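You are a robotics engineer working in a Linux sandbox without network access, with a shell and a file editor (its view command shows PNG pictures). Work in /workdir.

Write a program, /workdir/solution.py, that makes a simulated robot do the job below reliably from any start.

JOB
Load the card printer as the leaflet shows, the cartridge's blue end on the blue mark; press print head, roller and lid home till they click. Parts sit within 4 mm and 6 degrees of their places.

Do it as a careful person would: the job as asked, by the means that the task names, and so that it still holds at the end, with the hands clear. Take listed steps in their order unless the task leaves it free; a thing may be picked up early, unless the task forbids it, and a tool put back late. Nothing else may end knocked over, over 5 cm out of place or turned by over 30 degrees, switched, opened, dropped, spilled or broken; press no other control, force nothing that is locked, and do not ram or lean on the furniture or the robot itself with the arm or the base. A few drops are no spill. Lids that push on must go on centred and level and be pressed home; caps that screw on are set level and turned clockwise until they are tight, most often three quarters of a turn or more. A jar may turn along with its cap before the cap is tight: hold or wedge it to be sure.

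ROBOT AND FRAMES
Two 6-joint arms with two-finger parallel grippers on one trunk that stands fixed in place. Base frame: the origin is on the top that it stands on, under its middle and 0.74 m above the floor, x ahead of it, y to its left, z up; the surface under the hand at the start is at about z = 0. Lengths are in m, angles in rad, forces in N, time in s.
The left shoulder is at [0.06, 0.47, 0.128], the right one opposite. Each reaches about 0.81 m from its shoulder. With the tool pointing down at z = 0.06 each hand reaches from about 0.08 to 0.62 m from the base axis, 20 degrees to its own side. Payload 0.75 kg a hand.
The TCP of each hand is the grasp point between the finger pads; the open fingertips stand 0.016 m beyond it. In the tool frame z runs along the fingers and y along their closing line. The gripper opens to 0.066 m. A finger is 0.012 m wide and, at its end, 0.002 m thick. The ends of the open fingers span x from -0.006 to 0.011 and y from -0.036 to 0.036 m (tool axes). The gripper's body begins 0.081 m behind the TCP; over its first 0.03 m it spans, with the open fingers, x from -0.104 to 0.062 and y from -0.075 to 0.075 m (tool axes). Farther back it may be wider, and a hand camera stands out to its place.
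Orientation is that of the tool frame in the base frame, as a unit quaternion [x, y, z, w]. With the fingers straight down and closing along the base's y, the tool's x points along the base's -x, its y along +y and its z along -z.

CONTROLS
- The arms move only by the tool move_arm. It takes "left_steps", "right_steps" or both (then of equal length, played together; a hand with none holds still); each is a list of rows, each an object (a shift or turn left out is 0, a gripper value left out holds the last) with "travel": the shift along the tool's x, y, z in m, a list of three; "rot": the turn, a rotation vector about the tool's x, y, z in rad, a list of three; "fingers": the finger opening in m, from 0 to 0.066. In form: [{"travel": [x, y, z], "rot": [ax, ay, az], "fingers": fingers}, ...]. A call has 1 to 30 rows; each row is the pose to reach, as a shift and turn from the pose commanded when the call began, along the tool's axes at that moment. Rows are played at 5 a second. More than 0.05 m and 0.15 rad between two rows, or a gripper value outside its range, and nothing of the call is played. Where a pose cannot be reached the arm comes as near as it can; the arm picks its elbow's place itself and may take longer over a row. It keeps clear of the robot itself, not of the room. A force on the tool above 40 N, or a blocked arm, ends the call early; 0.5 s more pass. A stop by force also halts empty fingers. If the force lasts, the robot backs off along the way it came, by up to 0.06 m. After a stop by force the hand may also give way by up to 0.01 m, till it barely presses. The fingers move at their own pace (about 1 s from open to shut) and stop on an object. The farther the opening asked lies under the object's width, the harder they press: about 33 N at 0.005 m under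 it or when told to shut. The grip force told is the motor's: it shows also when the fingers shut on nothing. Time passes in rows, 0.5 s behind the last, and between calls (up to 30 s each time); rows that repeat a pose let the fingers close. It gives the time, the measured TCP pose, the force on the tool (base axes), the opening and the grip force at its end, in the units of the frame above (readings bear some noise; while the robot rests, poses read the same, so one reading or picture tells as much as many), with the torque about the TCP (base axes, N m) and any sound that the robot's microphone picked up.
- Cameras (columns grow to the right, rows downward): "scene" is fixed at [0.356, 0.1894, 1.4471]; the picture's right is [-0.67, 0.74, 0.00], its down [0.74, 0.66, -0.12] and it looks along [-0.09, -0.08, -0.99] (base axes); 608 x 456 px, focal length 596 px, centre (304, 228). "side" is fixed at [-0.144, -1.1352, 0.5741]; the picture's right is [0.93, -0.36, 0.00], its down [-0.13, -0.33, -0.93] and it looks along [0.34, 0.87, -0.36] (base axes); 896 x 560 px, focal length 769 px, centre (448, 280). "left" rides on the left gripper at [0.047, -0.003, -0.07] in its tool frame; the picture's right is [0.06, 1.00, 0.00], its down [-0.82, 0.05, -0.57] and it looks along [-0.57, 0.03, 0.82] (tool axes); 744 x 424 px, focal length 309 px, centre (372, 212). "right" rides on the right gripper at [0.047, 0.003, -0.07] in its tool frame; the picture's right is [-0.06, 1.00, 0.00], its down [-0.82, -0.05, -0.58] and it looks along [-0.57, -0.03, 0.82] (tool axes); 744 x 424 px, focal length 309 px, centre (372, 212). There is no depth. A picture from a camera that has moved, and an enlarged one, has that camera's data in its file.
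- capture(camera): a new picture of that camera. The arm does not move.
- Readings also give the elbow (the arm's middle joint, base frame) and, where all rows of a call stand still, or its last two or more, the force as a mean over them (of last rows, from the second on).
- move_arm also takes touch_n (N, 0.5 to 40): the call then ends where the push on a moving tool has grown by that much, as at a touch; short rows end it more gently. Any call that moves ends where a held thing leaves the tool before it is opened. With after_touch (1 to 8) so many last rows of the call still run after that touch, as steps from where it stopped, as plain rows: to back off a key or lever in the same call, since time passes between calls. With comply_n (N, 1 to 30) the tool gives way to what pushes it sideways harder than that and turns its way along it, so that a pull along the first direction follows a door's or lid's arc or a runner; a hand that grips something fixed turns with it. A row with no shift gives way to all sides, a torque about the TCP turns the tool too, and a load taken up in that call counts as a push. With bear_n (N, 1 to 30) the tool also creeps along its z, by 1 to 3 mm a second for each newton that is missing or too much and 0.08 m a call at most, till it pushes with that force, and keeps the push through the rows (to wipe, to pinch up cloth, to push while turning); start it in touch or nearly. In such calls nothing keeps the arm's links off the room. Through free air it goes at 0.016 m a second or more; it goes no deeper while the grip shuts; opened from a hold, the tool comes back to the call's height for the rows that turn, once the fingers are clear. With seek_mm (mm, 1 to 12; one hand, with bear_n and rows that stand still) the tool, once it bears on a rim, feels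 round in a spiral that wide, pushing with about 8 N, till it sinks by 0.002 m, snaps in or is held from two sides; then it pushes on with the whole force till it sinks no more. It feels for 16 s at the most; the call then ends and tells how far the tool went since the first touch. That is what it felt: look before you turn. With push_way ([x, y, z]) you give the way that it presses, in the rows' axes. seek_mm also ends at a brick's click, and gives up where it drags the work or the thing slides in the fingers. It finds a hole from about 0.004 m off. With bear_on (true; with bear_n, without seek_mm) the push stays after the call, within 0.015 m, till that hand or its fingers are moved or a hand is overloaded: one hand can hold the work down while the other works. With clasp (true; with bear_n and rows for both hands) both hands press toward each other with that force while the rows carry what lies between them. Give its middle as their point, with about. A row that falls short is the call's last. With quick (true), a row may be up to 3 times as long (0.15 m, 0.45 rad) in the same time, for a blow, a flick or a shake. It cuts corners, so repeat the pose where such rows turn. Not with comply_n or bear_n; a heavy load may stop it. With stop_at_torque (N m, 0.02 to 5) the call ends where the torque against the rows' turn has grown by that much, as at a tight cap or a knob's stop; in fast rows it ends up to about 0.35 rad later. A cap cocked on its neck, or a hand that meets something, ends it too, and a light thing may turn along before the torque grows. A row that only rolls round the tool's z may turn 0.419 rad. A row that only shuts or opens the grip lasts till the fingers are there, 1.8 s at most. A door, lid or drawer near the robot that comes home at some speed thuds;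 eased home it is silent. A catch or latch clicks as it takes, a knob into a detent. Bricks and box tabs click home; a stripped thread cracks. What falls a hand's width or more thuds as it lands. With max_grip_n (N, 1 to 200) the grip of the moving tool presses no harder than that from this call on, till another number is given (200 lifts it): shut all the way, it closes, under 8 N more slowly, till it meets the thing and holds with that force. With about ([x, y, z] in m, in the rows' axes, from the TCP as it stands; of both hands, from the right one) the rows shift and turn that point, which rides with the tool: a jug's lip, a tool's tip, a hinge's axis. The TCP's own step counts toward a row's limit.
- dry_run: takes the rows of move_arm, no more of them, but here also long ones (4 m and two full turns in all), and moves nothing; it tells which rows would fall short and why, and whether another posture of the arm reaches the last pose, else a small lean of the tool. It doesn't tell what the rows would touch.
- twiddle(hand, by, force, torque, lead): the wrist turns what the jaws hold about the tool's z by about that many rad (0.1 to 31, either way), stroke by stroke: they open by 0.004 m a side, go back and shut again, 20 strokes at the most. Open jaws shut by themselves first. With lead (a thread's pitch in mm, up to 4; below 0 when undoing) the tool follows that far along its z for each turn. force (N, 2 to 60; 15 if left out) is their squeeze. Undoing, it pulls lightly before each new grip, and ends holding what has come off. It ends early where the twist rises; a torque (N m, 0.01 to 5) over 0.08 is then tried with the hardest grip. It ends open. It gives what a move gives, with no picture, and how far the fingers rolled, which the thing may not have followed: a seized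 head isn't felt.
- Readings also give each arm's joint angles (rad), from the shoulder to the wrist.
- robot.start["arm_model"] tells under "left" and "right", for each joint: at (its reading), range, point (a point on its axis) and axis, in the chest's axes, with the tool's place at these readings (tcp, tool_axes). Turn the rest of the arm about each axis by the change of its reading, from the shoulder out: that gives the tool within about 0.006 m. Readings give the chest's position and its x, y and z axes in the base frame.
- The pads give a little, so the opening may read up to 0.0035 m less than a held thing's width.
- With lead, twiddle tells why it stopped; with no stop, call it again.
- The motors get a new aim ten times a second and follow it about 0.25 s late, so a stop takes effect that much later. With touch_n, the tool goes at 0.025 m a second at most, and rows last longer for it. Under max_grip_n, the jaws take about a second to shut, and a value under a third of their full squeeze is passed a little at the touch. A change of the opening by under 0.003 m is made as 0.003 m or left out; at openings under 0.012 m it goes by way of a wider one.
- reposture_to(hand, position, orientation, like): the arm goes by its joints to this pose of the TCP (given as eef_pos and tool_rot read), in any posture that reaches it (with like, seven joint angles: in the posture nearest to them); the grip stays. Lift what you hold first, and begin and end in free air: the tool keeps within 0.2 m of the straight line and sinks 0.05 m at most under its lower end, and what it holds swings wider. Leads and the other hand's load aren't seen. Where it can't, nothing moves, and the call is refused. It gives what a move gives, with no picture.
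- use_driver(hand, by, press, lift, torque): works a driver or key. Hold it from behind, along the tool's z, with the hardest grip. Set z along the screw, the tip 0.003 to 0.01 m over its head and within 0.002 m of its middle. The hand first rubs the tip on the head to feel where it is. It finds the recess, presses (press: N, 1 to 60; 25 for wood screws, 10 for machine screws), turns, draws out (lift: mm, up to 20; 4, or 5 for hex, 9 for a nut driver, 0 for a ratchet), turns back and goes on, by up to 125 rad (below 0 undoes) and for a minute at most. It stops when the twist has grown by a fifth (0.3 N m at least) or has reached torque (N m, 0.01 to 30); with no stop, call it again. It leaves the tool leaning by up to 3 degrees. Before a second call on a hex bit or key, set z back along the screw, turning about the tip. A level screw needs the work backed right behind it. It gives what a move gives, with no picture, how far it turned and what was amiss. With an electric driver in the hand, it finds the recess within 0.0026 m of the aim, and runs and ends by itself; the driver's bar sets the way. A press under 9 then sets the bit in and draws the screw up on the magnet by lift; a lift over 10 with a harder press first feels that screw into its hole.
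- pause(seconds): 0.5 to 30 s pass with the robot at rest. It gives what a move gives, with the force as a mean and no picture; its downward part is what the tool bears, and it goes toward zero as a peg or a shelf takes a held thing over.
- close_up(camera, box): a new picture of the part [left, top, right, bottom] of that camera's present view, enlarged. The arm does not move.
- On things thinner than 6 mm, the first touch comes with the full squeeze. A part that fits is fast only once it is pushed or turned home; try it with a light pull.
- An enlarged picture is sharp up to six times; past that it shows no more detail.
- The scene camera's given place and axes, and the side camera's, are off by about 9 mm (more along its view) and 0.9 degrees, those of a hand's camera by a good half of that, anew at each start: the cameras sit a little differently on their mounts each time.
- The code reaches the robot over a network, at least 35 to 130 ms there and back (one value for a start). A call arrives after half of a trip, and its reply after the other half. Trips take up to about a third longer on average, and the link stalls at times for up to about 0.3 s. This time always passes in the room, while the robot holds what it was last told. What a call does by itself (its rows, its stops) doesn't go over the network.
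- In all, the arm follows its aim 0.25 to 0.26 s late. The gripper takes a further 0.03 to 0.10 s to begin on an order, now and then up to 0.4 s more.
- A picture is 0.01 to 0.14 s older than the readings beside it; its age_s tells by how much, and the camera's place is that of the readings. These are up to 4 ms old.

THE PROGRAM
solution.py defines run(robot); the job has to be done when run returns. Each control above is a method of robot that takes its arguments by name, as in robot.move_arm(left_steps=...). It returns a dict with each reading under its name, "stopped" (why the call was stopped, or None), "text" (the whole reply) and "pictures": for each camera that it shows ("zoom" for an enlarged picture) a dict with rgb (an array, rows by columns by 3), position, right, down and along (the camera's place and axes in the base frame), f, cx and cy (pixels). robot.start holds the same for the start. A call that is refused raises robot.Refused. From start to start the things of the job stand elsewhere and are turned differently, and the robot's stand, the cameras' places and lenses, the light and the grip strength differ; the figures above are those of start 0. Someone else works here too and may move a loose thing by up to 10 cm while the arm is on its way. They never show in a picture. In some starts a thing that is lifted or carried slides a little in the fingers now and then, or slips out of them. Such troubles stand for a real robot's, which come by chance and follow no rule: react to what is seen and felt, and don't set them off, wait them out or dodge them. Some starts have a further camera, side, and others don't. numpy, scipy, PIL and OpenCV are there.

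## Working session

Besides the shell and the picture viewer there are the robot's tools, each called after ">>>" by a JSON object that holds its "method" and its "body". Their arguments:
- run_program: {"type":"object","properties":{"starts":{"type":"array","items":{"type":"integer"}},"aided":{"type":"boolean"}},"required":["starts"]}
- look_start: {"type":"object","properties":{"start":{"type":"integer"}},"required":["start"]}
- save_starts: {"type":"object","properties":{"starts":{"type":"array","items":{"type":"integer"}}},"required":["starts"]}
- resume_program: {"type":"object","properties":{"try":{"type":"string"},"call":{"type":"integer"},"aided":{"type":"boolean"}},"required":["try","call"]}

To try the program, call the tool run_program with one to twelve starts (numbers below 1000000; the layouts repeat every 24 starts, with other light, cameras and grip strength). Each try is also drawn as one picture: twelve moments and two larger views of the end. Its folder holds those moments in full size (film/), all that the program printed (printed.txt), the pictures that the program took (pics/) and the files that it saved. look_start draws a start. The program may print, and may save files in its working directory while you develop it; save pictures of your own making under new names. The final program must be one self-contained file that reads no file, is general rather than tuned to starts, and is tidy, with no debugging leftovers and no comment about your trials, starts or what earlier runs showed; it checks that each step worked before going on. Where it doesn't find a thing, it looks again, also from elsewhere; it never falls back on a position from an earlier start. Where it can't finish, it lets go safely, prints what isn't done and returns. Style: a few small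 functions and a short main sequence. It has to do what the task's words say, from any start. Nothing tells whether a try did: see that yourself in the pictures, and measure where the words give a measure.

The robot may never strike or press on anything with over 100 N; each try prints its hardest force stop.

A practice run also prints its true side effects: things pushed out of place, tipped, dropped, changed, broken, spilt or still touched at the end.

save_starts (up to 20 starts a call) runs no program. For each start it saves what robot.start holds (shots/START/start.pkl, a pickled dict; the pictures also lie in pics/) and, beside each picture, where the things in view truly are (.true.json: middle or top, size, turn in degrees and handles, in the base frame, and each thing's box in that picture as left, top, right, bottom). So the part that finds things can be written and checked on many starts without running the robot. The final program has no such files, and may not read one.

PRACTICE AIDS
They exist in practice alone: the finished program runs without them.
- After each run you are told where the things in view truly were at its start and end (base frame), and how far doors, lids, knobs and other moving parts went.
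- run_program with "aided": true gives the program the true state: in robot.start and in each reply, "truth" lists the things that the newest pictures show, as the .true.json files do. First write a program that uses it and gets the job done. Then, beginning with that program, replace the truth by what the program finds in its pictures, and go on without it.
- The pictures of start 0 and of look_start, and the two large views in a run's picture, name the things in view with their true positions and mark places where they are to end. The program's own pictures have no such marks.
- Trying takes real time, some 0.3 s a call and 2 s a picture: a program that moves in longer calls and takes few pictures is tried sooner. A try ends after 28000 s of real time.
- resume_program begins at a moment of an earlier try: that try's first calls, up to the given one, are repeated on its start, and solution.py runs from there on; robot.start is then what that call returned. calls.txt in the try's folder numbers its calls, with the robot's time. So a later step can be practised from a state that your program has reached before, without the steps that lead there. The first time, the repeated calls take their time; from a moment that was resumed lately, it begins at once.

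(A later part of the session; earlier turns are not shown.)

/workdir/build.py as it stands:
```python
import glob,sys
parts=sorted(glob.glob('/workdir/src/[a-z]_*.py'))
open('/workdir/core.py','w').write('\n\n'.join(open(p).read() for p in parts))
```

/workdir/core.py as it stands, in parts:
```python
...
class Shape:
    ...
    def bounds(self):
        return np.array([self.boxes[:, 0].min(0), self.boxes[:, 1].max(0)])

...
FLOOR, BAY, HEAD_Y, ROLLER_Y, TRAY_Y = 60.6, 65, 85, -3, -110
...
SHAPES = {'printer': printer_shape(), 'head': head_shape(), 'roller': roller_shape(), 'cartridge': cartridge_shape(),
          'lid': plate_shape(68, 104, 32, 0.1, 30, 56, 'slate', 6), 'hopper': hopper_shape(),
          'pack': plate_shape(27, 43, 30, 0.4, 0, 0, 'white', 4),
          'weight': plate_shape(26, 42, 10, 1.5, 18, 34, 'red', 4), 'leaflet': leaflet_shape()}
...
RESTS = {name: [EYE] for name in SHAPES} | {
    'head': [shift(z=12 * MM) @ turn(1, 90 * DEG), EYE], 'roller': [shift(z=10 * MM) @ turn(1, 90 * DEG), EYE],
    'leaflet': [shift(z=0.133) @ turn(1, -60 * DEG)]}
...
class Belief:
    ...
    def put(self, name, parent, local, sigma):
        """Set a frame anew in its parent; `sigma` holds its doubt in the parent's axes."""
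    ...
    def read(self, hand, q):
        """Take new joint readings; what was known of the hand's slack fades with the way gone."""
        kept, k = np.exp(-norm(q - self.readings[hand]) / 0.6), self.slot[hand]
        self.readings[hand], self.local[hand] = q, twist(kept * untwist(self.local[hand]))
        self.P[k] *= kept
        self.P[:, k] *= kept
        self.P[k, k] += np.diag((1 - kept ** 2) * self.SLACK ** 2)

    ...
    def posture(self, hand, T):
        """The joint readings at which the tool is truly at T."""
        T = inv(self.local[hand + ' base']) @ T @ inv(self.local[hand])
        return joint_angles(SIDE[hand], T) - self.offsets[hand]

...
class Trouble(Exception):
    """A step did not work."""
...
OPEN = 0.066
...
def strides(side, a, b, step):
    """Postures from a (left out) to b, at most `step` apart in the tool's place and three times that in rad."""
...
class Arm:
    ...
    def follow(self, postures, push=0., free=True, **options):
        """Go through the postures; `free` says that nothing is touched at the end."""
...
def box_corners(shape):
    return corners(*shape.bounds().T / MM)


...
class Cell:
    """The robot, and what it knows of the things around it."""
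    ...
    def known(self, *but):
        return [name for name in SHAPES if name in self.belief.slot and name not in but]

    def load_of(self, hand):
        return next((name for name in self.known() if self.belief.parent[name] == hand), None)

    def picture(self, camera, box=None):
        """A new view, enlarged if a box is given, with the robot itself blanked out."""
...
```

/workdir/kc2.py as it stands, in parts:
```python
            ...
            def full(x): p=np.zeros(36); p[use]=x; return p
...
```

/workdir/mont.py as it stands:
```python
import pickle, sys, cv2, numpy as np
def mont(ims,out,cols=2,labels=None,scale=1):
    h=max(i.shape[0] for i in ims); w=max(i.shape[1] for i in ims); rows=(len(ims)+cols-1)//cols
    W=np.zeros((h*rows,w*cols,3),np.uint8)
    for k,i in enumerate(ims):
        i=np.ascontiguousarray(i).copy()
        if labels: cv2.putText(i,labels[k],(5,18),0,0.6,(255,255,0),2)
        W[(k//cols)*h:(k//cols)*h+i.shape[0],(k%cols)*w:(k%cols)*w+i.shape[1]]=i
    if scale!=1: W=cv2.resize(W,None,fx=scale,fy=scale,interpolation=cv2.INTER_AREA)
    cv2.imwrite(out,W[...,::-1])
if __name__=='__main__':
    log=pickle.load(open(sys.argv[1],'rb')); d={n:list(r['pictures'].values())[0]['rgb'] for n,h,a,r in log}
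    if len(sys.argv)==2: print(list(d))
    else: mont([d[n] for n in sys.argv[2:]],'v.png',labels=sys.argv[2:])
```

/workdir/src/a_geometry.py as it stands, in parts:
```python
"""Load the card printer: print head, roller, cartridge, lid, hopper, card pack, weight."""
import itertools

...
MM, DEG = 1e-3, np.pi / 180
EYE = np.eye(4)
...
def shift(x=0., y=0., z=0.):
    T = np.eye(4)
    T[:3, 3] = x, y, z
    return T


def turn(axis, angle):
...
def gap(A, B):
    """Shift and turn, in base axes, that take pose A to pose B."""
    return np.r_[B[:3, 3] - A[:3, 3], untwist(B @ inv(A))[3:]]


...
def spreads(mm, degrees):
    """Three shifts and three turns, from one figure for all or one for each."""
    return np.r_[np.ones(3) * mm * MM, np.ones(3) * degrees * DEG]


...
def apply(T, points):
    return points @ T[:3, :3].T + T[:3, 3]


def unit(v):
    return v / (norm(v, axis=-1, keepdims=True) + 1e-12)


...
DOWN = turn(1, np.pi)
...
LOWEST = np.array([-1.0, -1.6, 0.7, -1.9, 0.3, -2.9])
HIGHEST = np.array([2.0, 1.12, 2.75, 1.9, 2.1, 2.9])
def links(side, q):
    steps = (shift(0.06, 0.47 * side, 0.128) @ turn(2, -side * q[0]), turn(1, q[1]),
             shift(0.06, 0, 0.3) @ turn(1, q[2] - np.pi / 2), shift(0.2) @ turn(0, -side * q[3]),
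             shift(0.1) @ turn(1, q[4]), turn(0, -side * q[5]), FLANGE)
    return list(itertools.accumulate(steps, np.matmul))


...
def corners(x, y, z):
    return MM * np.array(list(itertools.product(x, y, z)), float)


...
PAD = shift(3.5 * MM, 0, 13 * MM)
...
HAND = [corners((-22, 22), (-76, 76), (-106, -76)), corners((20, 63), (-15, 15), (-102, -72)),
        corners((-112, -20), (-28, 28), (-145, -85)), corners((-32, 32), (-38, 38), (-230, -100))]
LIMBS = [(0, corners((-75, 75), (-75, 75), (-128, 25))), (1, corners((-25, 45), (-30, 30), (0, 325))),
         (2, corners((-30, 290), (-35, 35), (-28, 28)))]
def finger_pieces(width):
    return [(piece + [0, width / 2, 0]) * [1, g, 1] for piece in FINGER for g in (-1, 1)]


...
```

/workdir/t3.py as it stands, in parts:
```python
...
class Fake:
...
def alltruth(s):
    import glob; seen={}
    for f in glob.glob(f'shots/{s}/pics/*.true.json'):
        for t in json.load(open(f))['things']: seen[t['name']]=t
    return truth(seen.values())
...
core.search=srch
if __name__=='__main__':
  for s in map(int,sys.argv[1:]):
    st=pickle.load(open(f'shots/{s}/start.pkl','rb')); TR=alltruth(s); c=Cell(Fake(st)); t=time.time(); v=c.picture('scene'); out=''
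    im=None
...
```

```bash
cd /workdir && cat > src/g_plan.py <<'EOF'
# ---------------------------------------------------------------- planning

Grasp = collections.namedtuple('Grasp', 'hand tool thickness opening')
Seat = collections.namedtuple('Seat', 'holder pose depth grip clicks')

# The parts in the leaflet's order: what takes each, where, how deep it goes in, the grip it bears, whether it clicks.
SEATS = {
    'head': Seat('printer', shift(0, HEAD_Y * MM, FLOOR * MM) @ turn(2, 90 * DEG), 7.2 * MM, 200, True),
    'roller': Seat('printer', shift(0, ROLLER_Y * MM, FLOOR * MM) @ turn(2, 90 * DEG), 7.2 * MM, 200, True),
    'cartridge': Seat('printer', shift(0, HEAD_Y * MM, FLOOR * MM), 11.4 * MM, 200, False),
    'lid': Seat('printer', shift(0, BAY * MM, 98.5 * MM), 6.5 * MM, 200, True),
    'hopper': Seat('printer', shift(0, TRAY_Y * MM, 60.3 * MM), 11.7 * MM, 20, False),
    'pack': Seat('hopper', shift(z=3 * MM), 53 * MM, 12, False),
    'weight': Seat('hopper', shift(z=33 * MM), 23 * MM, 200, False),
}

# Ways to hold each: the pads' y and z (mm), their heading (0: closing along y), the thickness there, leans (degrees).
STEEP, FLAT = range(0, 41, 10), range(50, 111, 10)
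HOLDS = {
    'head': [(0, 20, 0, 28, STEEP), (0, 24, 0, 28, FLAT), (0, 19, 90, 12, STEEP[:3])],
    'roller': [(0, 33, 0, 28, STEEP), (0, 35, 0, 28, FLAT), (0, 32, 90, 12, STEEP)],
    'cartridge': [(0, 51, 0, 12, STEEP), (0, 51, 90, 34, STEEP)],
    'lid': [(0, 43, 90, 12, STEEP)],
    'hopper': [(y, 42, 0, 3, STEEP[:3]) for y in (-45.5, 45.5)],
    'pack': [(0, 20, 90, 54, STEEP[:1])],
    'weight': [(0, 22, 90, 12, STEEP[:4]), (0, 24, 0, 36, STEEP[:3])],
}
LIFT, BACK = 0.065, shift(z=-0.06)
EASE = np.array([0.2, 0.2, 0.5, 0.3, 0.3, 0.3])
ROOM = MM * np.array([[(-2000, -2000, -500), (2000, 2000, 0)], [(750, -2000, 0), (2000, 2000, 2000)],
                      [(-120, -50, 0), (48, 50, 450)], [(-200, 350, 0), (180, 590, 25)], [(-200, -590, 0), (180, -350, 25)]])
BULK = {name: shape.boxes for name, shape in SHAPES.items()} | {'leaflet': MM * np.array([[(-153, -213, -200), (153, 213, 3)]])}


def cloud(piece, pitch):
    """Points all through a piece of eight corners."""
    points = piece.reshape(2, 2, 2, 3)
    for axis in range(3):
        a, b = np.moveaxis(points, axis, 0)
        points = np.linspace(a, b, 2 + int(norm(b - a, axis=-1).max() / pitch), axis=axis)
    return points.reshape(-1, 3)


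@functools.cache
def hand_cloud(mm, load):
    """Points of the fingers, the hand, the forearm and a load, each group with the clearance that it should have."""
    return [(np.vstack([cloud(piece, 0.008) for piece in finger_pieces(mm * MM)]), 0.008),
            (np.vstack([cloud(piece, 0.02) for piece in HAND]), 0.018), (cloud(LIMBS[2][1], 0.035), 0.03),
            (cloud(box_corners(SHAPES[load]), 0.02) if load else np.zeros((0, 3)), 0.012)]


def distances(obstacles, points, far=0.06):
    least = np.full(len(points), far)
    for back, boxes in obstacles:
        p = apply(back, points)
        k = np.flatnonzero(((p > boxes.min((0, 1)) - far) & (p < boxes.max((0, 1)) + far)).all(1))
        least[k] = np.minimum(least[k], np.maximum(boxes[:, :1] - p[k], p[k] - boxes[:, 1:]).max(2).min(0))
    return least


def obstacles_but(cell, *names):
    return [(EYE, ROOM)] + [(inv(cell.belief.pose(name)), BULK[name]) for name in cell.known(*names)]


def clearance(cell, obstacles, hand, q, width, load=None):
    """How much room the arm has at a posture: 1 is enough, 0 is a touch."""
    belief = cell.belief
    frames = [belief.local[hand + ' base'] @ F for F in links(SIDE[hand], q + belief.offsets[hand])]
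    places = frames[-1], frames[-1], frames[2], frames[-1] @ belief.local.get(load, EYE)
    own = [(inv(frames[i]), piece[None, [0, -1]]) for i, piece in LIMBS[:2]]
    return min(distances(obstacles + own * (F is not frames[2]), apply(F, points)).min(initial=1) / wanted
               for F, (points, wanted) in zip(places, hand_cloud(round(width / MM), load)))


def grasps_of(name):
    return [Grasp(hand, shift(0, y * MM, z * MM) @ turn(2, (heading + flip) * DEG) @ DOWN @ turn(1, lean * DEG) @ inv(PAD),
                  thickness * MM, min(OPEN, (thickness + 18) * MM))
            for hand in SIDE for y, z, heading, thickness, leans in HOLDS[name] for flip in (0, 180)
            for lean in sorted({*leans, *(-a for a in leans)})]


def stops(T):
    """The tool's poses at a grasp, lifted from it, and drawn back from it."""
    return T, shift(z=LIFT) @ T, T @ BACK


def strain(cell, hand, T):
    """The cost of working at each tool pose in T, for being near the joints' limits or the table, or leaning."""
    q = cell.belief.posture(hand, np.array(stops(T)))
    margin = np.minimum(q - LOWEST, HIGHEST - q) / EASE
    lowest = (T[:, 2, :3] @ np.vstack(HAND).T).min(1) + T[:, 2, 3]
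    cost = ((1 - margin).clip(0) ** 2).sum(2).T @ [1.5, 0.5, 0.5] + np.arccos(-T[:, 2, 2].clip(-1, 1)) ** 2
    return np.where((margin.min((0, 2)) > 0) & (lowest > 0.008), cost, np.inf)


def free_spots(cell, name):
    """Poses on the table at which a part can be put down, and a cost for how cramped each is."""
    grid = np.array(list(itertools.product(np.arange(0.13, 0.6, 0.04), np.arange(-0.5, 0.51, 0.04), [0.])))
    room = distances([(EYE, ROOM[1:])] + obstacles_but(cell, name)[1:], grid + [0, 0, 0.01], 0.25)
    room = room - norm(SHAPES[name].bounds()[1, :2])
    spots = [(shift(*spot) @ turn(2, a * DEG) @ rest, 0.01 / min(free, 0.1)) for spot, free in zip(grid, room)
             if free > 0.02 for a in range(0, 360, 30) for rest in RESTS[name]]
    return [pose for pose, _ in spots], np.array([cost for _, cost in spots])


def cheapest_moves(cost, seats):
    """Up to three moves from pose 0 to a seat, as (pose, grasp) for each pick and each placing."""
    to_go, layers = np.full(len(cost), np.inf), []
    for _ in range(3):
        to_go[seats] = 0
        placing = cost + to_go[:, None]
        picking = cost + placing.min(0) + 1.2
        to_go = picking.min(1)
        layers.append((picking, placing))
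    chain, pose = [], 0
    while pose not in seats and np.isfinite(to_go[0]):
        picking, placing = layers.pop()
        grasp = picking[pose].argmin()
        chain += [(pose, grasp), (pose := placing[:, grasp].argmin(), grasp)]
    return chain


def plan(cell, name, failures):
    """How to take a part, and where to put it next: its seat, or a spot from which that can be reached."""
    seat, grasps, obstacles = SEATS[name], grasps_of(name), obstacles_but(cell, name)
    seats = [1] if name == 'cartridge' else [1, 2]
    spots, cramped = free_spots(cell, name)
    poses = np.array([cell.belief.pose(name)]
                     + [cell.belief.pose(seat.holder) @ seat.pose @ turn(2, np.pi * (k - 1)) for k in seats] + spots)
    cost = np.array([strain(cell, grasp.hand, poses @ grasp.tool) for grasp in grasps]).T
    cost[seats] *= 2
    cost[1 + len(seats):] += cramped[:, None]
    for hand, tool in failures:
        cost += [0.7 * (grasp.hand == hand and np.allclose(grasp.tool, tool)) for grasp in grasps]
    checked, useful = set(), np.flatnonzero(np.isfinite(cost).any(1) | (np.arange(len(cost)) < 3))
    poses, cost = poses[useful], cost[useful]
    while (chain := cheapest_moves(cost, seats)) and not checked.issuperset(chain):
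        for pose, k in set(chain) - checked:
            hand, tool, _, opening = grasps[k]
            room = min(clearance(cell, obstacles, hand, cell.belief.posture(hand, T), opening)
                       for T in stops(poses[pose] @ tool))
            cost[pose, k] += 3 * max(0, 1 - room) ** 2 if room > 0.3 else np.inf
        checked.update(chain)
    if not chain:
        raise Trouble(f'no hand can move the {name}')
    goal, k = chain[1]
    return grasps[k], poses[goal], goal in seats


def travel(cell, arm, T):
    """Take the tool to T, over and round all that is in the way."""
    belief, hand, load = cell.belief, arm.hand, cell.load_of(arm.hand)
    obstacles, shoulder = obstacles_but(cell, load), np.array([0.06, 0.47 * arm.side])

    def raised(q, height, reach):
        V = belief.tool(hand, q)
        out = V[:2, 3] - shoulder
        V[:3, 3] = *(shoulder + unit(out) * np.clip(norm(out), 0.2, reach)), max(V[2, 3], height)
        return belief.posture(hand, V).clip(LOWEST, HIGHEST)

    def risk(path):
        postures = [q for a, b in zip(path, path[1:]) for q in strides(arm.side, a, b, 0.03)]
        return sum(0.02 + max(0, 1.8 - clearance(cell, obstacles, hand, q, arm.width, load)) ** 3 for q in postures)

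    a, b = arm.goal, belief.posture(hand, T).clip(LOWEST, HIGHEST)
    levels = ((0.13, 0.6), (0.19, 0.56), (0.25, 0.5), (0.3, 0.42), (0.3, 0.3))
    path = min([[a, b]] + [[a, raised(a, *level), raised(b, *level), b] for level in levels], key=risk)
    arm.follow([q for q in path[1:] for _ in range(2)])


def park(cell, arm):
    T = shift(0.22, 0.5 * arm.side, 0.28) @ DOWN
    if norm(gap(cell.belief.tool(arm.hand, arm.goal), T)[:3]) > 0.03:
        travel(cell, arm, T)
EOF
sed -i 's/^import itertools$/import collections\nimport functools\nimport itertools/' src/a_geometry.py
cat > t5.py <<'EOF'
from t3 import *
def tcell(s):
    st=pickle.load(open(f'shots/{s}/start.pkl','rb')); TR=alltruth(s); c=Cell(Fake(st))
    for n,T in TR.items():
        if n=='printer': T=shift(*T[:2,3])
        if n=='leaflet':
            y=np.arctan2(T[1,0],T[0,0]); T=shift(*T[:2,3])@turn(2,y)@shift(-.022)@RESTS['leaflet'][0]
        c.belief.put(n,None,T,spreads(1,1)); c.lost.discard(n)
    return c
if __name__=='__main__':
  for s in map(int,sys.argv[1:]):
    c=tcell(s); print('START',s)
    for n,seat in SEATS.items():
        out=f'  {n:9s}'
        for i in range(4):
            t=time.time()
            try: g,P,done=plan(c,n,[])
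            except Trouble as e: out+=' FAIL'; break
            A=c.belief.pose(n)@g.tool; B=P@g.tool; ob=obstacles_but(c,n)
            f=lambda T:f'{np.arccos(-T[2,2].clip(-1,1))/DEG:.0f}d s{strain(c,g.hand,T[None])[0]:.1f} r{min(clearance(c,ob,g.hand,c.belief.posture(g.hand,X),g.opening) for X in stops(T)):.1f}'
            out+=f' | {g.hand[0]}{g.thickness*1e3:.0f} {f(A)} > {"" if done else P[:2,3]} {f(B)} {time.time()-t:.0f}s'
            c.belief.put(n,None,P,spreads(1,1))
            if done: break
        c.belief.put(n,None,c.belief.pose(seat.holder)@seat.pose,spreads(1,1))
        print(out,flush=True)
EOF
time python3 t5.py 0 1
```

```text
START 0
  head      | l28 10d s0.1 r0.6 > [0.45 0.5 ] 10d s0.0 r1.1 2s | l28 50d s0.8 r0.8 >  40d s0.5 r0.9 0s
  roller    | l28 0d s0.0 r0.9 > [0.57 0.42] 0d s0.0 r0.9 5s | l28 40d s0.5 r0.6 >  50d s0.8 r0.8 0s
  cartridge | l12 0d s0.0 r2.0 >  0d s0.0 r2.0 0s
  lid       | r12 30d s0.3 r2.0 >  30d s0.3 r1.9 0s
  hopper    | r3 0d s0.0 r2.0 >  0d s0.0 r2.0 0s
  pack      | l54 0d s0.5 r2.0 > [ 0.13 -0.06] 0d s0.3 r1.0 1s | r54 0d s0.0 r1.3 >  0d s0.0 r0.7 0s
  weight    | l36 10d s0.0 r2.0 > [ 0.13 -0.06] 10d s0.0 r0.8 2s | r12 0d s0.0 r1.3 >  0d s0.0 r1.6 0s
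START 1
  head      | l28 0d s0.0 r1.2 > [0.57 0.42] 0d s0.0 r1.2 1s | l28 50d s0.8 r0.8 >  40d s0.5 r0.9 0s
  roller    | l28 10d s0.0 r0.8 > [0.49 0.46] 10d s0.0 r0.8 6s | l28 40d s0.5 r0.6 >  50d s0.8 r0.8 0s
  cartridge | l34 20d s0.1 r2.0 >  20d s0.1 r2.0 0s
  lid       | r12 20d s0.1 r2.0 >  20d s0.3 r2.0 0s
  hopper    | r3 0d s0.0 r2.0 >  0d s0.0 r2.0 0s
  pack      | l54 0d s0.3 r2.0 > [ 0.17 -0.02] 0d s0.0 r1.9 0s | r54 0d s0.0 r1.9 >  0d s0.0 r0.7 0s
  weight    | l36 0d s0.0 r2.0 > [ 0.17 -0.02] 0d s0.0 r1.9 0s | r36 0d s0.0 r1.9 >  0d s0.0 r1.5 0s
real	0m19.713s
user	0m17.975s
sys	0m1.874s
```

```bash
cd /workdir && python3 - <<'EOF'
p='src/g_plan.py'; s=open(p).read()
s=s.replace('''ROOM = MM * np.array([[(-2000, -2000, -500), (2000, 2000, 0)], [(750, -2000, 0), (2000, 2000, 2000)],
                      [(-120, -50, 0), (48, 50, 450)], [(-200, 350, 0), (180, 590, 25)], [(-200, -590, 0), (180, -350, 25)]])
''','''TABLE = MM * np.array([[(-2000, -2000, -500), (2000, 2000, 0)]])
FIXTURES = MM * np.array([[(750, -2000, 0), (2000, 2000, 2000)], [(-120, -50, 0), (48, 50, 450)],
                          [(-200, 350, 0), (180, 590, 25)], [(-200, -590, 0), (180, -350, 25)]])
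''')
s=s.replace("[(EYE, ROOM)] + [(inv","[(EYE, FIXTURES)] + [(inv")
s=s.replace("distances([(EYE, ROOM[1:])] + obstacles_but(cell, name)[1:], grid","distances(obstacles_but(cell, name), grid")
s=s.replace('''    cost = ((1 - margin).clip(0) ** 2).sum(2).T @ [1.5, 0.5, 0.5] + np.arccos(-T[:, 2, 2].clip(-1, 1)) ** 2
''','''    cost = ((1 - margin).clip(0) ** 2).sum(2).T @ [1.5, 0.5, 0.5] + lean(T) ** 2 + 3 * (1 - lowest / 0.02).clip(0) ** 2
''')
s=s.replace('''def strain(''','''def lean(T):
    return np.arccos(-T[..., 2, 2].clip(-1, 1))


def strain(''')
s=s.replace("turn(1, lean * DEG)","turn(1, tilt * DEG)").replace("for lean in sorted","for tilt in sorted")
s=s.replace("    cost[seats] *= 2\n","    cost[seats] = 2 * cost[seats] + [(lean(grasp.tool) / (32 * DEG)) ** 4 for grasp in grasps]\n")
s=s.replace("obstacles, shoulder = obstacles_but(cell, load),","obstacles, shoulder = obstacles_but(cell, load) + [(EYE, TABLE)],")
open(p,'w').write(s)
EOF
(python3 t5.py 0 1 2 3 4 5 > /tmp/a.txt &  sleep 1; python3 t5.py 6 7 8 9 10 11 > /tmp/b.txt; wait); cat /tmp/a.txt /tmp/b.txt | grep -v 'cartridge | l.. 0d s0.0 r2.0 >  0d s0.0\|hopper    | r3 0d s0.0 r2.0 >  0d s0.0' | sed 's/0\././g; s/  */ /g'
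```

```text
START 0
 head | l28 10d s.1 r.6 > [.37 .5 ] 10d s.0 r2.0 1s | l28 50d s.8 r2.0 > [.37 .5 ] 40d s.5 r1.6 0s | l28 0d s.0 r2.0 > 0d s.0 r1.3 0s
 roller | l28 0d s.0 r1.3 > [.37 .5 ] 0d s.0 r2.0 2s | l28 50d s.8 r2.0 > [.37 .5 ] 40d s.5 r1.3 1s | l28 20d s.1 r2.0 > 20d s.1 r2.0 0s
 lid | r12 20d s.1 r1.3 > 20d s.6 r2.0 0s
 pack | l54 0d s.5 r2.0 > [ .13 -.06] 0d s.3 r1.0 1s | r54 0d s.0 r1.3 > 0d s.0 r.7 0s
 weight | l36 10d s.0 r2.0 > [ .13 -.06] 10d s.0 r.8 2s | r12 0d s.0 r1.3 > 0d s.0 r1.6 0s
START 1
 head | l28 0d s.0 r2.0 > [.49 .46] 0d s.0 r2.0 0s | l28 50d s.8 r2.0 > [.49 .46] 40d s.5 r1.1 0s | l28 10d s.0 r2.0 > 10d s.1 r1.2 0s
 roller | r28 0d s.0 r1.7 > [ .29 -.34] 0d s.1 r2.0 2s | r28 50d s.8 r1.0 > [ .29 -.46] 40d s.5 r1.3 1s | r28 10d s.1 r2.0 > 10d s.0 r1.1 0s
 cartridge | l34 20d s.1 r2.0 > 20d s.1 r2.0 0s
 lid | r12 20d s.1 r2.0 > 20d s.3 r2.0 0s
 pack | l54 0d s.3 r2.0 > [ .17 -.02] 0d s.0 r1.9 0s | r54 0d s.0 r1.9 > 0d s.0 r.7 0s
 weight | l36 0d s.0 r2.0 > [ .17 -.02] 0d s.0 r1.9 0s | r36 0d s.0 r1.9 > 0d s.0 r1.5 0s
START 2
 head | l28 30d s.7 r1.6 > [.53 .5 ] 60d s1.3 r1.2 0s | l28 0d s.0 r2.0 > 0d s.0 r1.3 0s
 roller | l28 10d s.0 r1.5 > [.53 .5 ] 10d s.0 r2.0 1s | l28 50d s.8 r2.0 > [.53 .5 ] 40d s.5 r2.0 1s | l28 20d s.1 r2.0 > 20d s.2 r2.0 0s
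 cartridge | l34 10d s.0 r1.5 > 10d s.0 r2.0 0s
 lid | r12 30d s.3 r2.0 > 30d s.5 r1.9 0s
 pack | l54 0d s.0 r2.0 > [ .17 -.02] 0d s.0 r1.9 0s | r54 0d s.0 r1.9 > 0d s.0 r.7 0s
 weight | l36 20d s.1 r2.0 > [ .17 -.06] 20d s.1 r1.2 0s | r12 0d s.0 r1.7 > 0d s.0 r1.6 0s
START 3
 head | l28 40d s1.3 r2.0 > [.37 .5 ] 50d s.8 r1.2 0s | l28 0d s.0 r2.0 > 0d s.0 r1.3 0s
 roller | l28 50d s.8 r2.0 > [.33 .5 ] 40d s.5 r2.0 0s | l28 10d s.0 r2.0 > 10d s.1 r2.0 0s
 cartridge | l34 0d s.1 r2.0 > 0d s.0 r2.0 0s
 lid | r12 40d s.5 r2.0 > 40d s.9 r1.9 0s
 hopper | r3 0d s.0 r1.8 > 0d s.0 r2.0 0s
 pack | l54 0d s.0 r2.0 > [ .17 -.02] 0d s.0 r1.9 0s | r54 0d s.0 r1.9 > 0d s.0 r.7 0s
 weight FAIL
START 4
 head | l28 10d s.0 r.9 > [.53 .5 ] 10d s.0 r2.0 1s | l28 50d s.8 r2.0 > [.53 .5 ] 40d s.5 r1.4 0s | l28 10d s.0 r2.0 > 10d s.0 r1.2 0s
 roller | r28 10d s.0 r.9 > [ .57 -.42] 10d s.0 r2.0 1s | r28 50d s.8 r1.2 > [ .57 -.42] 40d s.5 r2.0 0s | r28 0d s.0 r2.0 > 0d s.0 r1.5 0s
 cartridge | l12 10d s.0 r1.3 > 10d s.2 r2.0 0s
 lid | r12 20d s.1 r2.0 > 20d s.1 r2.0 0s
 pack | l54 0d s.0 r2.0 > [.13 .06] 0d s.0 r1.3 1s | r54 0d s.3 r1.0 > 0d s.0 r.7 0s
 weight | l12 10d s.0 r1.8 > [ .13 -.06] 10d s.1 r.9 2s | r36 0d s.0 r1.3 > 0d s.0 r1.5 0s
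START 5
 head | l28 0d s.0 r.9 > [.37 .46] 0d s.0 r2.0 1s | l28 50d s.8 r2.0 > [.33 .5 ] 40d s.5 r2.0 0s | l28 10d s.0 r2.0 > 10d s.1 r1.2 0s
 roller | l28 0d s.0 r1.1 > [.13 .14] 0d s.0 r1.8 2s | r28 30d s.3 r1.2 > [ .49 -.5 ] 60d s1.1 r2.0 0s | r28 10d s.0 r2.0 > 10d s.0 r1.1 0s
 cartridge | l34 20d s.1 r2.0 > 20d s.1 r2.0 0s
 lid | r12 20d s.1 r2.0 > 20d s.3 r2.0 0s
 pack | l54 0d s.2 r2.0 > [ .17 -.02] 0d s.0 r1.9 0s | r54 0d s.0 r1.9 > 0d s.0 r.7 0s
 weight | l12 0d s.0 r2.0 > [ .17 -.02] 0d s.0 r1.9 0s | r12 0d s.0 r1.9 > 0d s.0 r1.6 0s
START 6
 head | l28 0d s.0 r2.0 > [.49 .5 ] 0d s.0 r2.0 0s | l28 50d s.8 r2.0 > [.49 .5 ] 40d s.5 r1.7 0s | l28 10d s.0 r2.0 > 10d s.1 r1.2 0s
 roller | l28 0d s.0 r1.5 > [.13 .18] 0d s.0 r2.0 2s | r28 30d s.4 r1.2 > [ .53 -.5 ] 60d s1.1 r2.0 0s | r28 10d s.0 r2.0 > 10d s.0 r1.1 0s
 cartridge | l34 20d s.1 r2.0 > 20d s.1 r2.0 0s
 lid | r12 20d s.1 r2.0 > 20d s.3 r2.0 0s
 pack | l54 0d s.0 r2.0 > [ .17 -.02] 0d s.0 r1.9 0s | r54 0d s.0 r1.9 > 0d s.0 r.7 0s
 weight | l12 0d s.0 r1.4 > [ .17 -.02] 0d s.0 r1.9 0s | r12 0d s.0 r1.9 > 0d s.0 r1.6 0s
START 7
 head | l28 20d s.2 r2.0 > [.37 .5 ] 20d s.1 r1.3 1s | l28 50d s.8 r2.0 > [.37 .5 ] 40d s.5 r2.0 1s | l28 0d s.0 r2.0 > 0d s.0 r1.3 0s
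 roller FAIL
 lid | r12 0d s.0 r2.0 > [ .41 -.5 ] 0d s.0 r2.0 0s | r12 40d s.5 r2.0 > 40d s.9 r1.9 0s
 pack | l54 0d s.0 r2.0 > [ .17 -.02] 0d s.0 r1.9 0s | r54 0d s.0 r1.9 > 0d s.0 r.7 0s
 weight | l12 0d s.0 r2.0 > [.17 .02] 0d s.0 r2.0 0s | r12 10d s.0 r1.6 > 10d s.0 r1.5 0s
START 8
 head FAIL
 roller | r28 10d s.0 r.9 > [ .57 -.5 ] 10d s.0 r2.0 1s | r28 50d s.8 r2.0 > [ .57 -.5 ] 40d s.5 r2.0 0s | r28 10d s.0 r2.0 > 10d s.0 r1.1 0s
 cartridge | l34 20d s.1 r2.0 > 20d s.1 r2.0 0s
 lid | r12 20d s.1 r2.0 > 20d s.3 r2.0 0s
 pack | l54 0d s.0 r.5 > [ .17 -.02] 0d s.0 r1.9 0s | r54 0d s.0 r1.9 > 0d s.0 r.7 0s
 weight | l12 0d s.0 r2.0 > [ .17 -.02] 0d s.0 r1.9 0s | r12 0d s.0 r1.9 > 0d s.0 r1.6 0s
START 9
 head | l28 10d s.0 r.8 > [.57 .5 ] 10d s.0 r2.0 1s | l28 50d s.8 r2.0 > [.57 .5 ] 40d s.5 r1.6 0s | l28 0d s.0 r2.0 > 0d s.0 r1.3 0s
 roller | l28 20d s.5 r.5 > [.53 .5 ] 20d s.1 r2.0 1s | l28 50d s.8 r2.0 > [.57 .5 ] 40d s.5 r1.7 1s | l28 20d s.1 r2.0 > 20d s.2 r2.0 0s
 cartridge | l34 10d s.0 r2.0 > 10d s.0 r2.0 0s
 lid | r12 30d s.3 r2.0 > 30d s.5 r1.9 0s
 pack | l54 0d s.0 r2.0 > [ .17 -.02] 0d s.0 r1.9 0s | r54 0d s.0 r1.9 > 0d s.0 r.7 0s
 weight | l12 0d s.0 r2.0 > [ .17 -.02] 0d s.0 r1.9 0s | r12 0d s.0 r1.9 > 0d s.0 r1.6 0s
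START 10
 head | l28 0d s.0 r1.1 > [.49 .46] 0d s.0 r2.0 0s | l28 50d s.8 r2.0 > [.49 .46] 40d s.5 r1.5 0s | l28 0d s.0 r2.0 > 0d s.0 r1.3 0s
 roller | l28 40d s.5 r.7 > [.41 .46] 50d s1.6 r2.0 0s | l28 10d s.0 r2.0 > 10d s.1 r2.0 0s
 cartridge | l12 0d s.1 r2.0 > 0d s.0 r2.0 0s
 lid | r12 40d s.5 r2.0 > 40d s.9 r1.9 0s
 pack FAIL
 weight | l36 0d s.0 r1.6 > [ .17 -.02] 0d s.0 r1.9 0s | r12 10d s.0 r1.2 > 10d s.0 r1.5 0s
START 11
 head | l28 30d s.7 r1.3 > [.57 .42] 60d s1.3 r2.0 0s | l28 10d s.0 r2.0 > 10d s.1 r1.2 0s
 roller | l28 0d s.0 r1.0 > [.57 .42] 0d s.0 r2.0 1s | l28 50d s.8 r2.0 > [ .13 -.14] 40d s.5 r1.4 1s | r28 10d s.0 r2.0 > 10d s.0 r1.1 0s
 cartridge | l34 20d s.1 r1.4 > 20d s.1 r2.0 0s
 lid | r12 20d s.3 r2.0 > 20d s.3 r2.0 0s
 hopper | r3 0d s.1 r2.0 > 0d s.0 r2.0 0s
 pack | l54 0d s.0 r2.0 > [ .17 -.02] 0d s.0 r1.9 0s | r54 0d s.0 r1.9 > 0d s.0 r.7 0s
 weight | l12 0d s.0 r2.0 > [ .17 -.02] 0d s.0 r1.9 0s | r12 0d s.0 r1.9 > 0d s.0 r1.6 0s
```

```bash
cd /workdir && cat > t6.py <<'EOF'
from t5 import *
def why(s,n,lo=0,hi=61):
    c=tcell(s); print('START',s,n,c.belief.pose(n)[:2,3])
    for m,seat in SEATS.items():
        if m==n: break
        c.belief.put(m,None,c.belief.pose(seat.holder)@seat.pose,spreads(1,1))
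    ob=obstacles_but(c,n); rows=[]
    for g in grasps_of(n):
        T=c.belief.pose(n)@g.tool
        if not lo<=lean(T)/DEG<=hi: continue
        q=c.belief.posture(g.hand,np.array(stops(T)))
        if q[0,2]<.25: continue
        low=apply(T,np.vstack(HAND))[:,2].min()
        if low<0.004: continue
        rows.append(f'  {g.hand[0]}{g.thickness*1e3:.0f} {lean(T)/DEG:.0f}d own{lean(g.tool)/DEG:.0f} low{low*1e3:.0f} s{strain(c,g.hand,T[None])[0]:.1f} r{np.array([clearance(c,ob,g.hand,x,g.opening) for x in q])} q{q[0]} up{q[1,[2,4]]}')
    print('\n'.join(rows))
if __name__=='__main__':
  st=pickle.load(open('shots/0/start.pkl','rb')); print([j['range'] for j in st['arm_model']['left']['joints']] if 'joints' in st['arm_model']['left'] else st['arm_model']['left'])
  why(3,'weight'); why(8,'head'); why(7,'roller'); why(10,'pack'); why(1,'head',29)
EOF
python3 t6.py | sed 's/0\././g; s/  */ /g'
```

```text
{'at': [.85957, .03368, .0, 1.28386, .0007, 1.84673, .85573], 'range': [[-3.05433, 3.05433], [-1.81514, 1.22173], [.0, .0], [.03491, 3.10669], [-3.05433, 3.05433], [-1.8326, 2.19911], [-3.05433, 3.05433]], 'point': [[.06, .47, -.048], [.06, .47, .0], [.06, .47, .0], [.1054, .4173, .2979], [.2318, .2706, .348], [.295, .1973, .373], [.2934, .199, .2683]], 'axis': [[.0, .0, -1.0], [.7575, .6528, .0], [.0, .0, .0], [.7575, .6528, .0], [-.632, .7333, -.2506], [.7576, .6527, -.0007], [.0153, -.0167, .9997]], 'slides': [False, False, False, False, False, False, False], 'tcp': [.2921, .2006, .1734], 'tool_axes': [[-.9999, .0031, .0146], [.0033, .9999, .0167], [-.0145, .0167, -.9998]]}
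START 3 weight [.49 .11]
 l12 30d own30 low66 s.3 r[-.82 1.35 .63] q[ .56 .58 1.47 .54 .79 -1.14] up[1.39 .94]
 l12 20d own20 low82 s.1 r[-.83 1.78 1.33] q[ .61 .63 1.32 .3 .96 -.91] up[1.21 1.12]
 l12 10d own10 low95 s.2 r[-.64 1.96 1.85] q[ .66 .72 1.13 .13 1.16 -.76] up[1. 1.34]
 l12 0d own0 low107 s1.4 r[-.69 2. 2. ] q[ .7 .84 .9 . 1.41 -.68] up[.72 1.6 ]
 l12 10d own10 low98 sinf r[-.62 1.83 1.7 ] q[ .74 1.03 .53 -.1 1.71 -.65] up[.2 1.99]
 l12 10d own10 low95 sinf r[-.69 1.88 1.75] q[ .73 .99 .62 -.11 1.67 2.49] up[.2 1.99]
 l12 0d own0 low107 s1.0 r[-.69 2. 2. ] q[ .69 .81 .95 -. 1.38 2.46] up[.79 1.57]
 l12 10d own10 low98 s.1 r[-.66 1.83 1.68] q[.65 .7 1.17 .13 1.15 2.37] up[1.05 1.32]
 l12 20d own20 low75 s.1 r[-.8 1.2 1.07] q[.6 .62 1.35 .3 .94 2.21] up[1.25 1.11]
 l12 30d own30 low49 s.3 r[-.86 .96 .43] q[.55 .57 1.5 .55 .78 1.97] up[1.41 .93]
 l36 10d own10 low97 sinf r[.2 2. 1.89] q[ .65 .95 .69 .13 1.62 -2.3 ] up[.39 1.87]
 l36 0d own0 low109 s1.1 r[-.47 1.81 1.53] q[ .7 .81 .94 . 1.39 -2.25] up[.77 1.58]
 l36 10d own10 low100 s.2 r[-.64 .61 .28] q[ .76 .72 1.12 -.15 1.2 -2.15] up[.99 1.38]
 l36 20d own20 low77 s.1 r[-.88 -.1 -.44] q[ .81 .66 1.27 -.34 1.04 -1.99] up[1.17 1.21]
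 l36 20d own20 low84 s.1 r[-.77 1. -.44] q[ .8 .67 1.25 -.34 1.06 1.13] up[1.14 1.22]
 l36 10d own10 low97 s.3 r[-.75 1.77 1.44] q[ .74 .74 1.09 -.15 1.21 .98] up[.96 1.39]
 l36 0d own0 low109 s1.4 r[-.17 1.64 1.5 ] q[ .69 .84 .9 -. 1.41 .88] up[.72 1.61]
 l36 10d own10 low100 sinf r[-1.49 .35 -.15] q[.64 .98 .62 .13 1.65 .84] up[.2 1.97]
START 8 head [ .47 -.07]
 r28 20d own110 low72 s.8 r[-.27 1.75 .99] q[ .84 .83 .98 -.35 1.21 1.29] up[.85 1.38]
 r28 10d own100 low85 sinf r[-.12 1.88 2. ] q[ .78 .9 .83 -.16 1.34 1.16] up[.66 1.54]
 r28 0d own90 low97 sinf r[-1.29 .54 .38] q[ .72 1. .61 -. 1.53 1.07] up[.2 1.84]
 r28 0d own90 low97 sinf r[.28 2. 2. ] q[ .73 .98 .66 -. 1.5 -2.06] up[.37 1.76]
 r28 10d own100 low88 sinf r[-.15 2. 2. ] q[ .79 .88 .86 -.16 1.33 -1.97] up[.7 1.52]
 r28 20d own110 low65 s.7 r[-.21 1.72 .99] q[ .85 .83 1. -.35 1.2 -1.83] up[.88 1.37]
START 7 roller [.18 .34]
 l28 50d own40 low19 sinf r[-1.54 -.69 .05] q[ 2. .01 2.74 -.78 1.12 2.79] up[2.68 1.4 ]
 l28 20d own110 low70 s1.2 r[-1.51 1.24 2. ] q[ .69 -.21 2.62 .31 .99 -2.5 ] up[2.5 1.29]
 l28 10d own100 low83 s1.5 r[-1.55 .78 1.01] q[ .85 -.32 2.68 .19 .89 -2.26] up[2.54 1.21]
 l28 0d own90 low95 s1.8 r[-1.4 .61 .33] q[ 1.05 -.4 2.72 . .82 -1.94] up[2.58 1.15]
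 l28 10d own80 low86 sinf r[-1.41 .29 -.04] q[ 1.28 -.42 2.76 -.24 .8 -1.53] up[2.61 1.13]
 l28 20d own70 low63 sinf r[-1.4 -.17 -.31] q[ 1.52 -.38 2.78 -.47 .84 -1.13] up[2.64 1.17]
 l28 30d own60 low37 sinf r[-1.39 -.35 -.39] q[ 1.74 -.28 2.78 -.63 .93 -.79] up[2.66 1.24]
 l28 40d own50 low11 sinf r[-1.51 -.54 -.33] q[ 1.91 -.13 2.76 -.72 1.02 -.52] up[2.67 1.31]
 l28 40d own50 low37 sinf r[-1.51 -.63 -.47] q[ 1.88 -.16 2.77 -.73 1.03 2.59] up[2.67 1.32]
 l28 30d own60 low54 sinf r[-1.39 -.36 -.47] q[ 1.7 -.3 2.78 -.64 .93 2.32] up[2.66 1.24]
 l28 20d own70 low70 sinf r[-1.4 -.04 -.24] q[ 1.48 -.39 2.77 -.47 .84 1.97] up[2.63 1.16]
 l28 10d own80 low83 sinf r[-1.41 .36 .03] q[ 1.24 -.42 2.75 -.24 .8 1.56] up[2.61 1.13]
 l28 0d own90 low95 s1.7 r[-1.4 .61 .38] q[ 1.01 -.39 2.71 -. .82 1.16] up[2.57 1.14]
 l28 10d own100 low86 s1.4 r[-1.55 .89 1.25] q[ .82 -.3 2.67 .19 .89 .85] up[2.54 1.2 ]
 l28 20d own110 low63 s1.1 r[-1.51 1.49 2. ] q[ .67 -.19 2.61 .31 .99 .62] up[2.5 1.28]
START 10 pack [.22 .47]
 l54 0d own0 low105 s1.6 r[.16 1.17 .89] q[ . -.43 2.7 . .87 -1.12] up[2.55 1.19]
 l54 0d own0 low105 s1.6 r[.16 1.17 .89] q[-.04 -.44 2.71 -. .88 1.99] up[2.56 1.19]
START 1 head [.17 .13]
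 l28 50d own40 low21 sinf r[-.5 2. 1.65] q[ .88 .06 2.64 1.92 .64 -2.6 ] up[2.58 .6 ]
 l28 30d own60 low39 s1.5 r[.51 2. 2. ] q[ 1.02 -.02 2.49 .93 .4 1.65] up[2.4 .61]
 l28 40d own50 low13 s2.3 r[-.3 2. 1.6] q[.94 . 2.59 1.56 .46 .96] up[2.51 .55]
 l28 40d own50 low39 s1.9 r[.49 2. 2. ] q[ .95 -.01 2.57 1.52 .45 -2.13] up[2.49 .55]
 l28 30d own60 low56 s1.3 r[1.44 2. 2. ] q[ 1.04 -.02 2.47 .89 .4 -1.44] up[2.38 .61]
```

```bash
cd /workdir && cat > solution.py <<'EOF'
import sys; sys.path.insert(0,'/workdir')
from dev import *
class Rec:
    def __init__(s,r): s.r=r; s.start=r.start; s.log=[]; s.Refused=r.Refused
    def __getattr__(s,n):
        def f(**k):
            a=getattr(s.r,n)(**k); s.log.append((n,k,a)); return a
        return f
def run(robot):
    robot=Rec(robot); c=Cell(robot)
    for h in SIDE: c.picture(h)
    for a in c.arms.values(): park(c,a)
    c.picture('scene')
    H,W=robot.start['pictures']['scene']['rgb'].shape[:2]
    for i in range(3):
        for j in range(3): robot.close_up(camera='scene',box=[j*W/3,i*H/3,(j+1)*W/3,(i+1)*H/3])
    for h,a in c.arms.items():
        for x,y,yaw,ln in ((.2,.3,-35,25),(.2,.12,-10,15),(.25,.12,-70,5)):
            travel(c,a,shift(x,y*a.side,.27)@turn(2,yaw*DEG*a.side)@turn(1,-ln*DEG)@DOWN); c.picture(h)
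        park(c,a)
    pickle.dump((robot.start,robot.log),open('log.pkl','wb'))
EOF
python3 -c "import solution"
```

```text
(no output)
```

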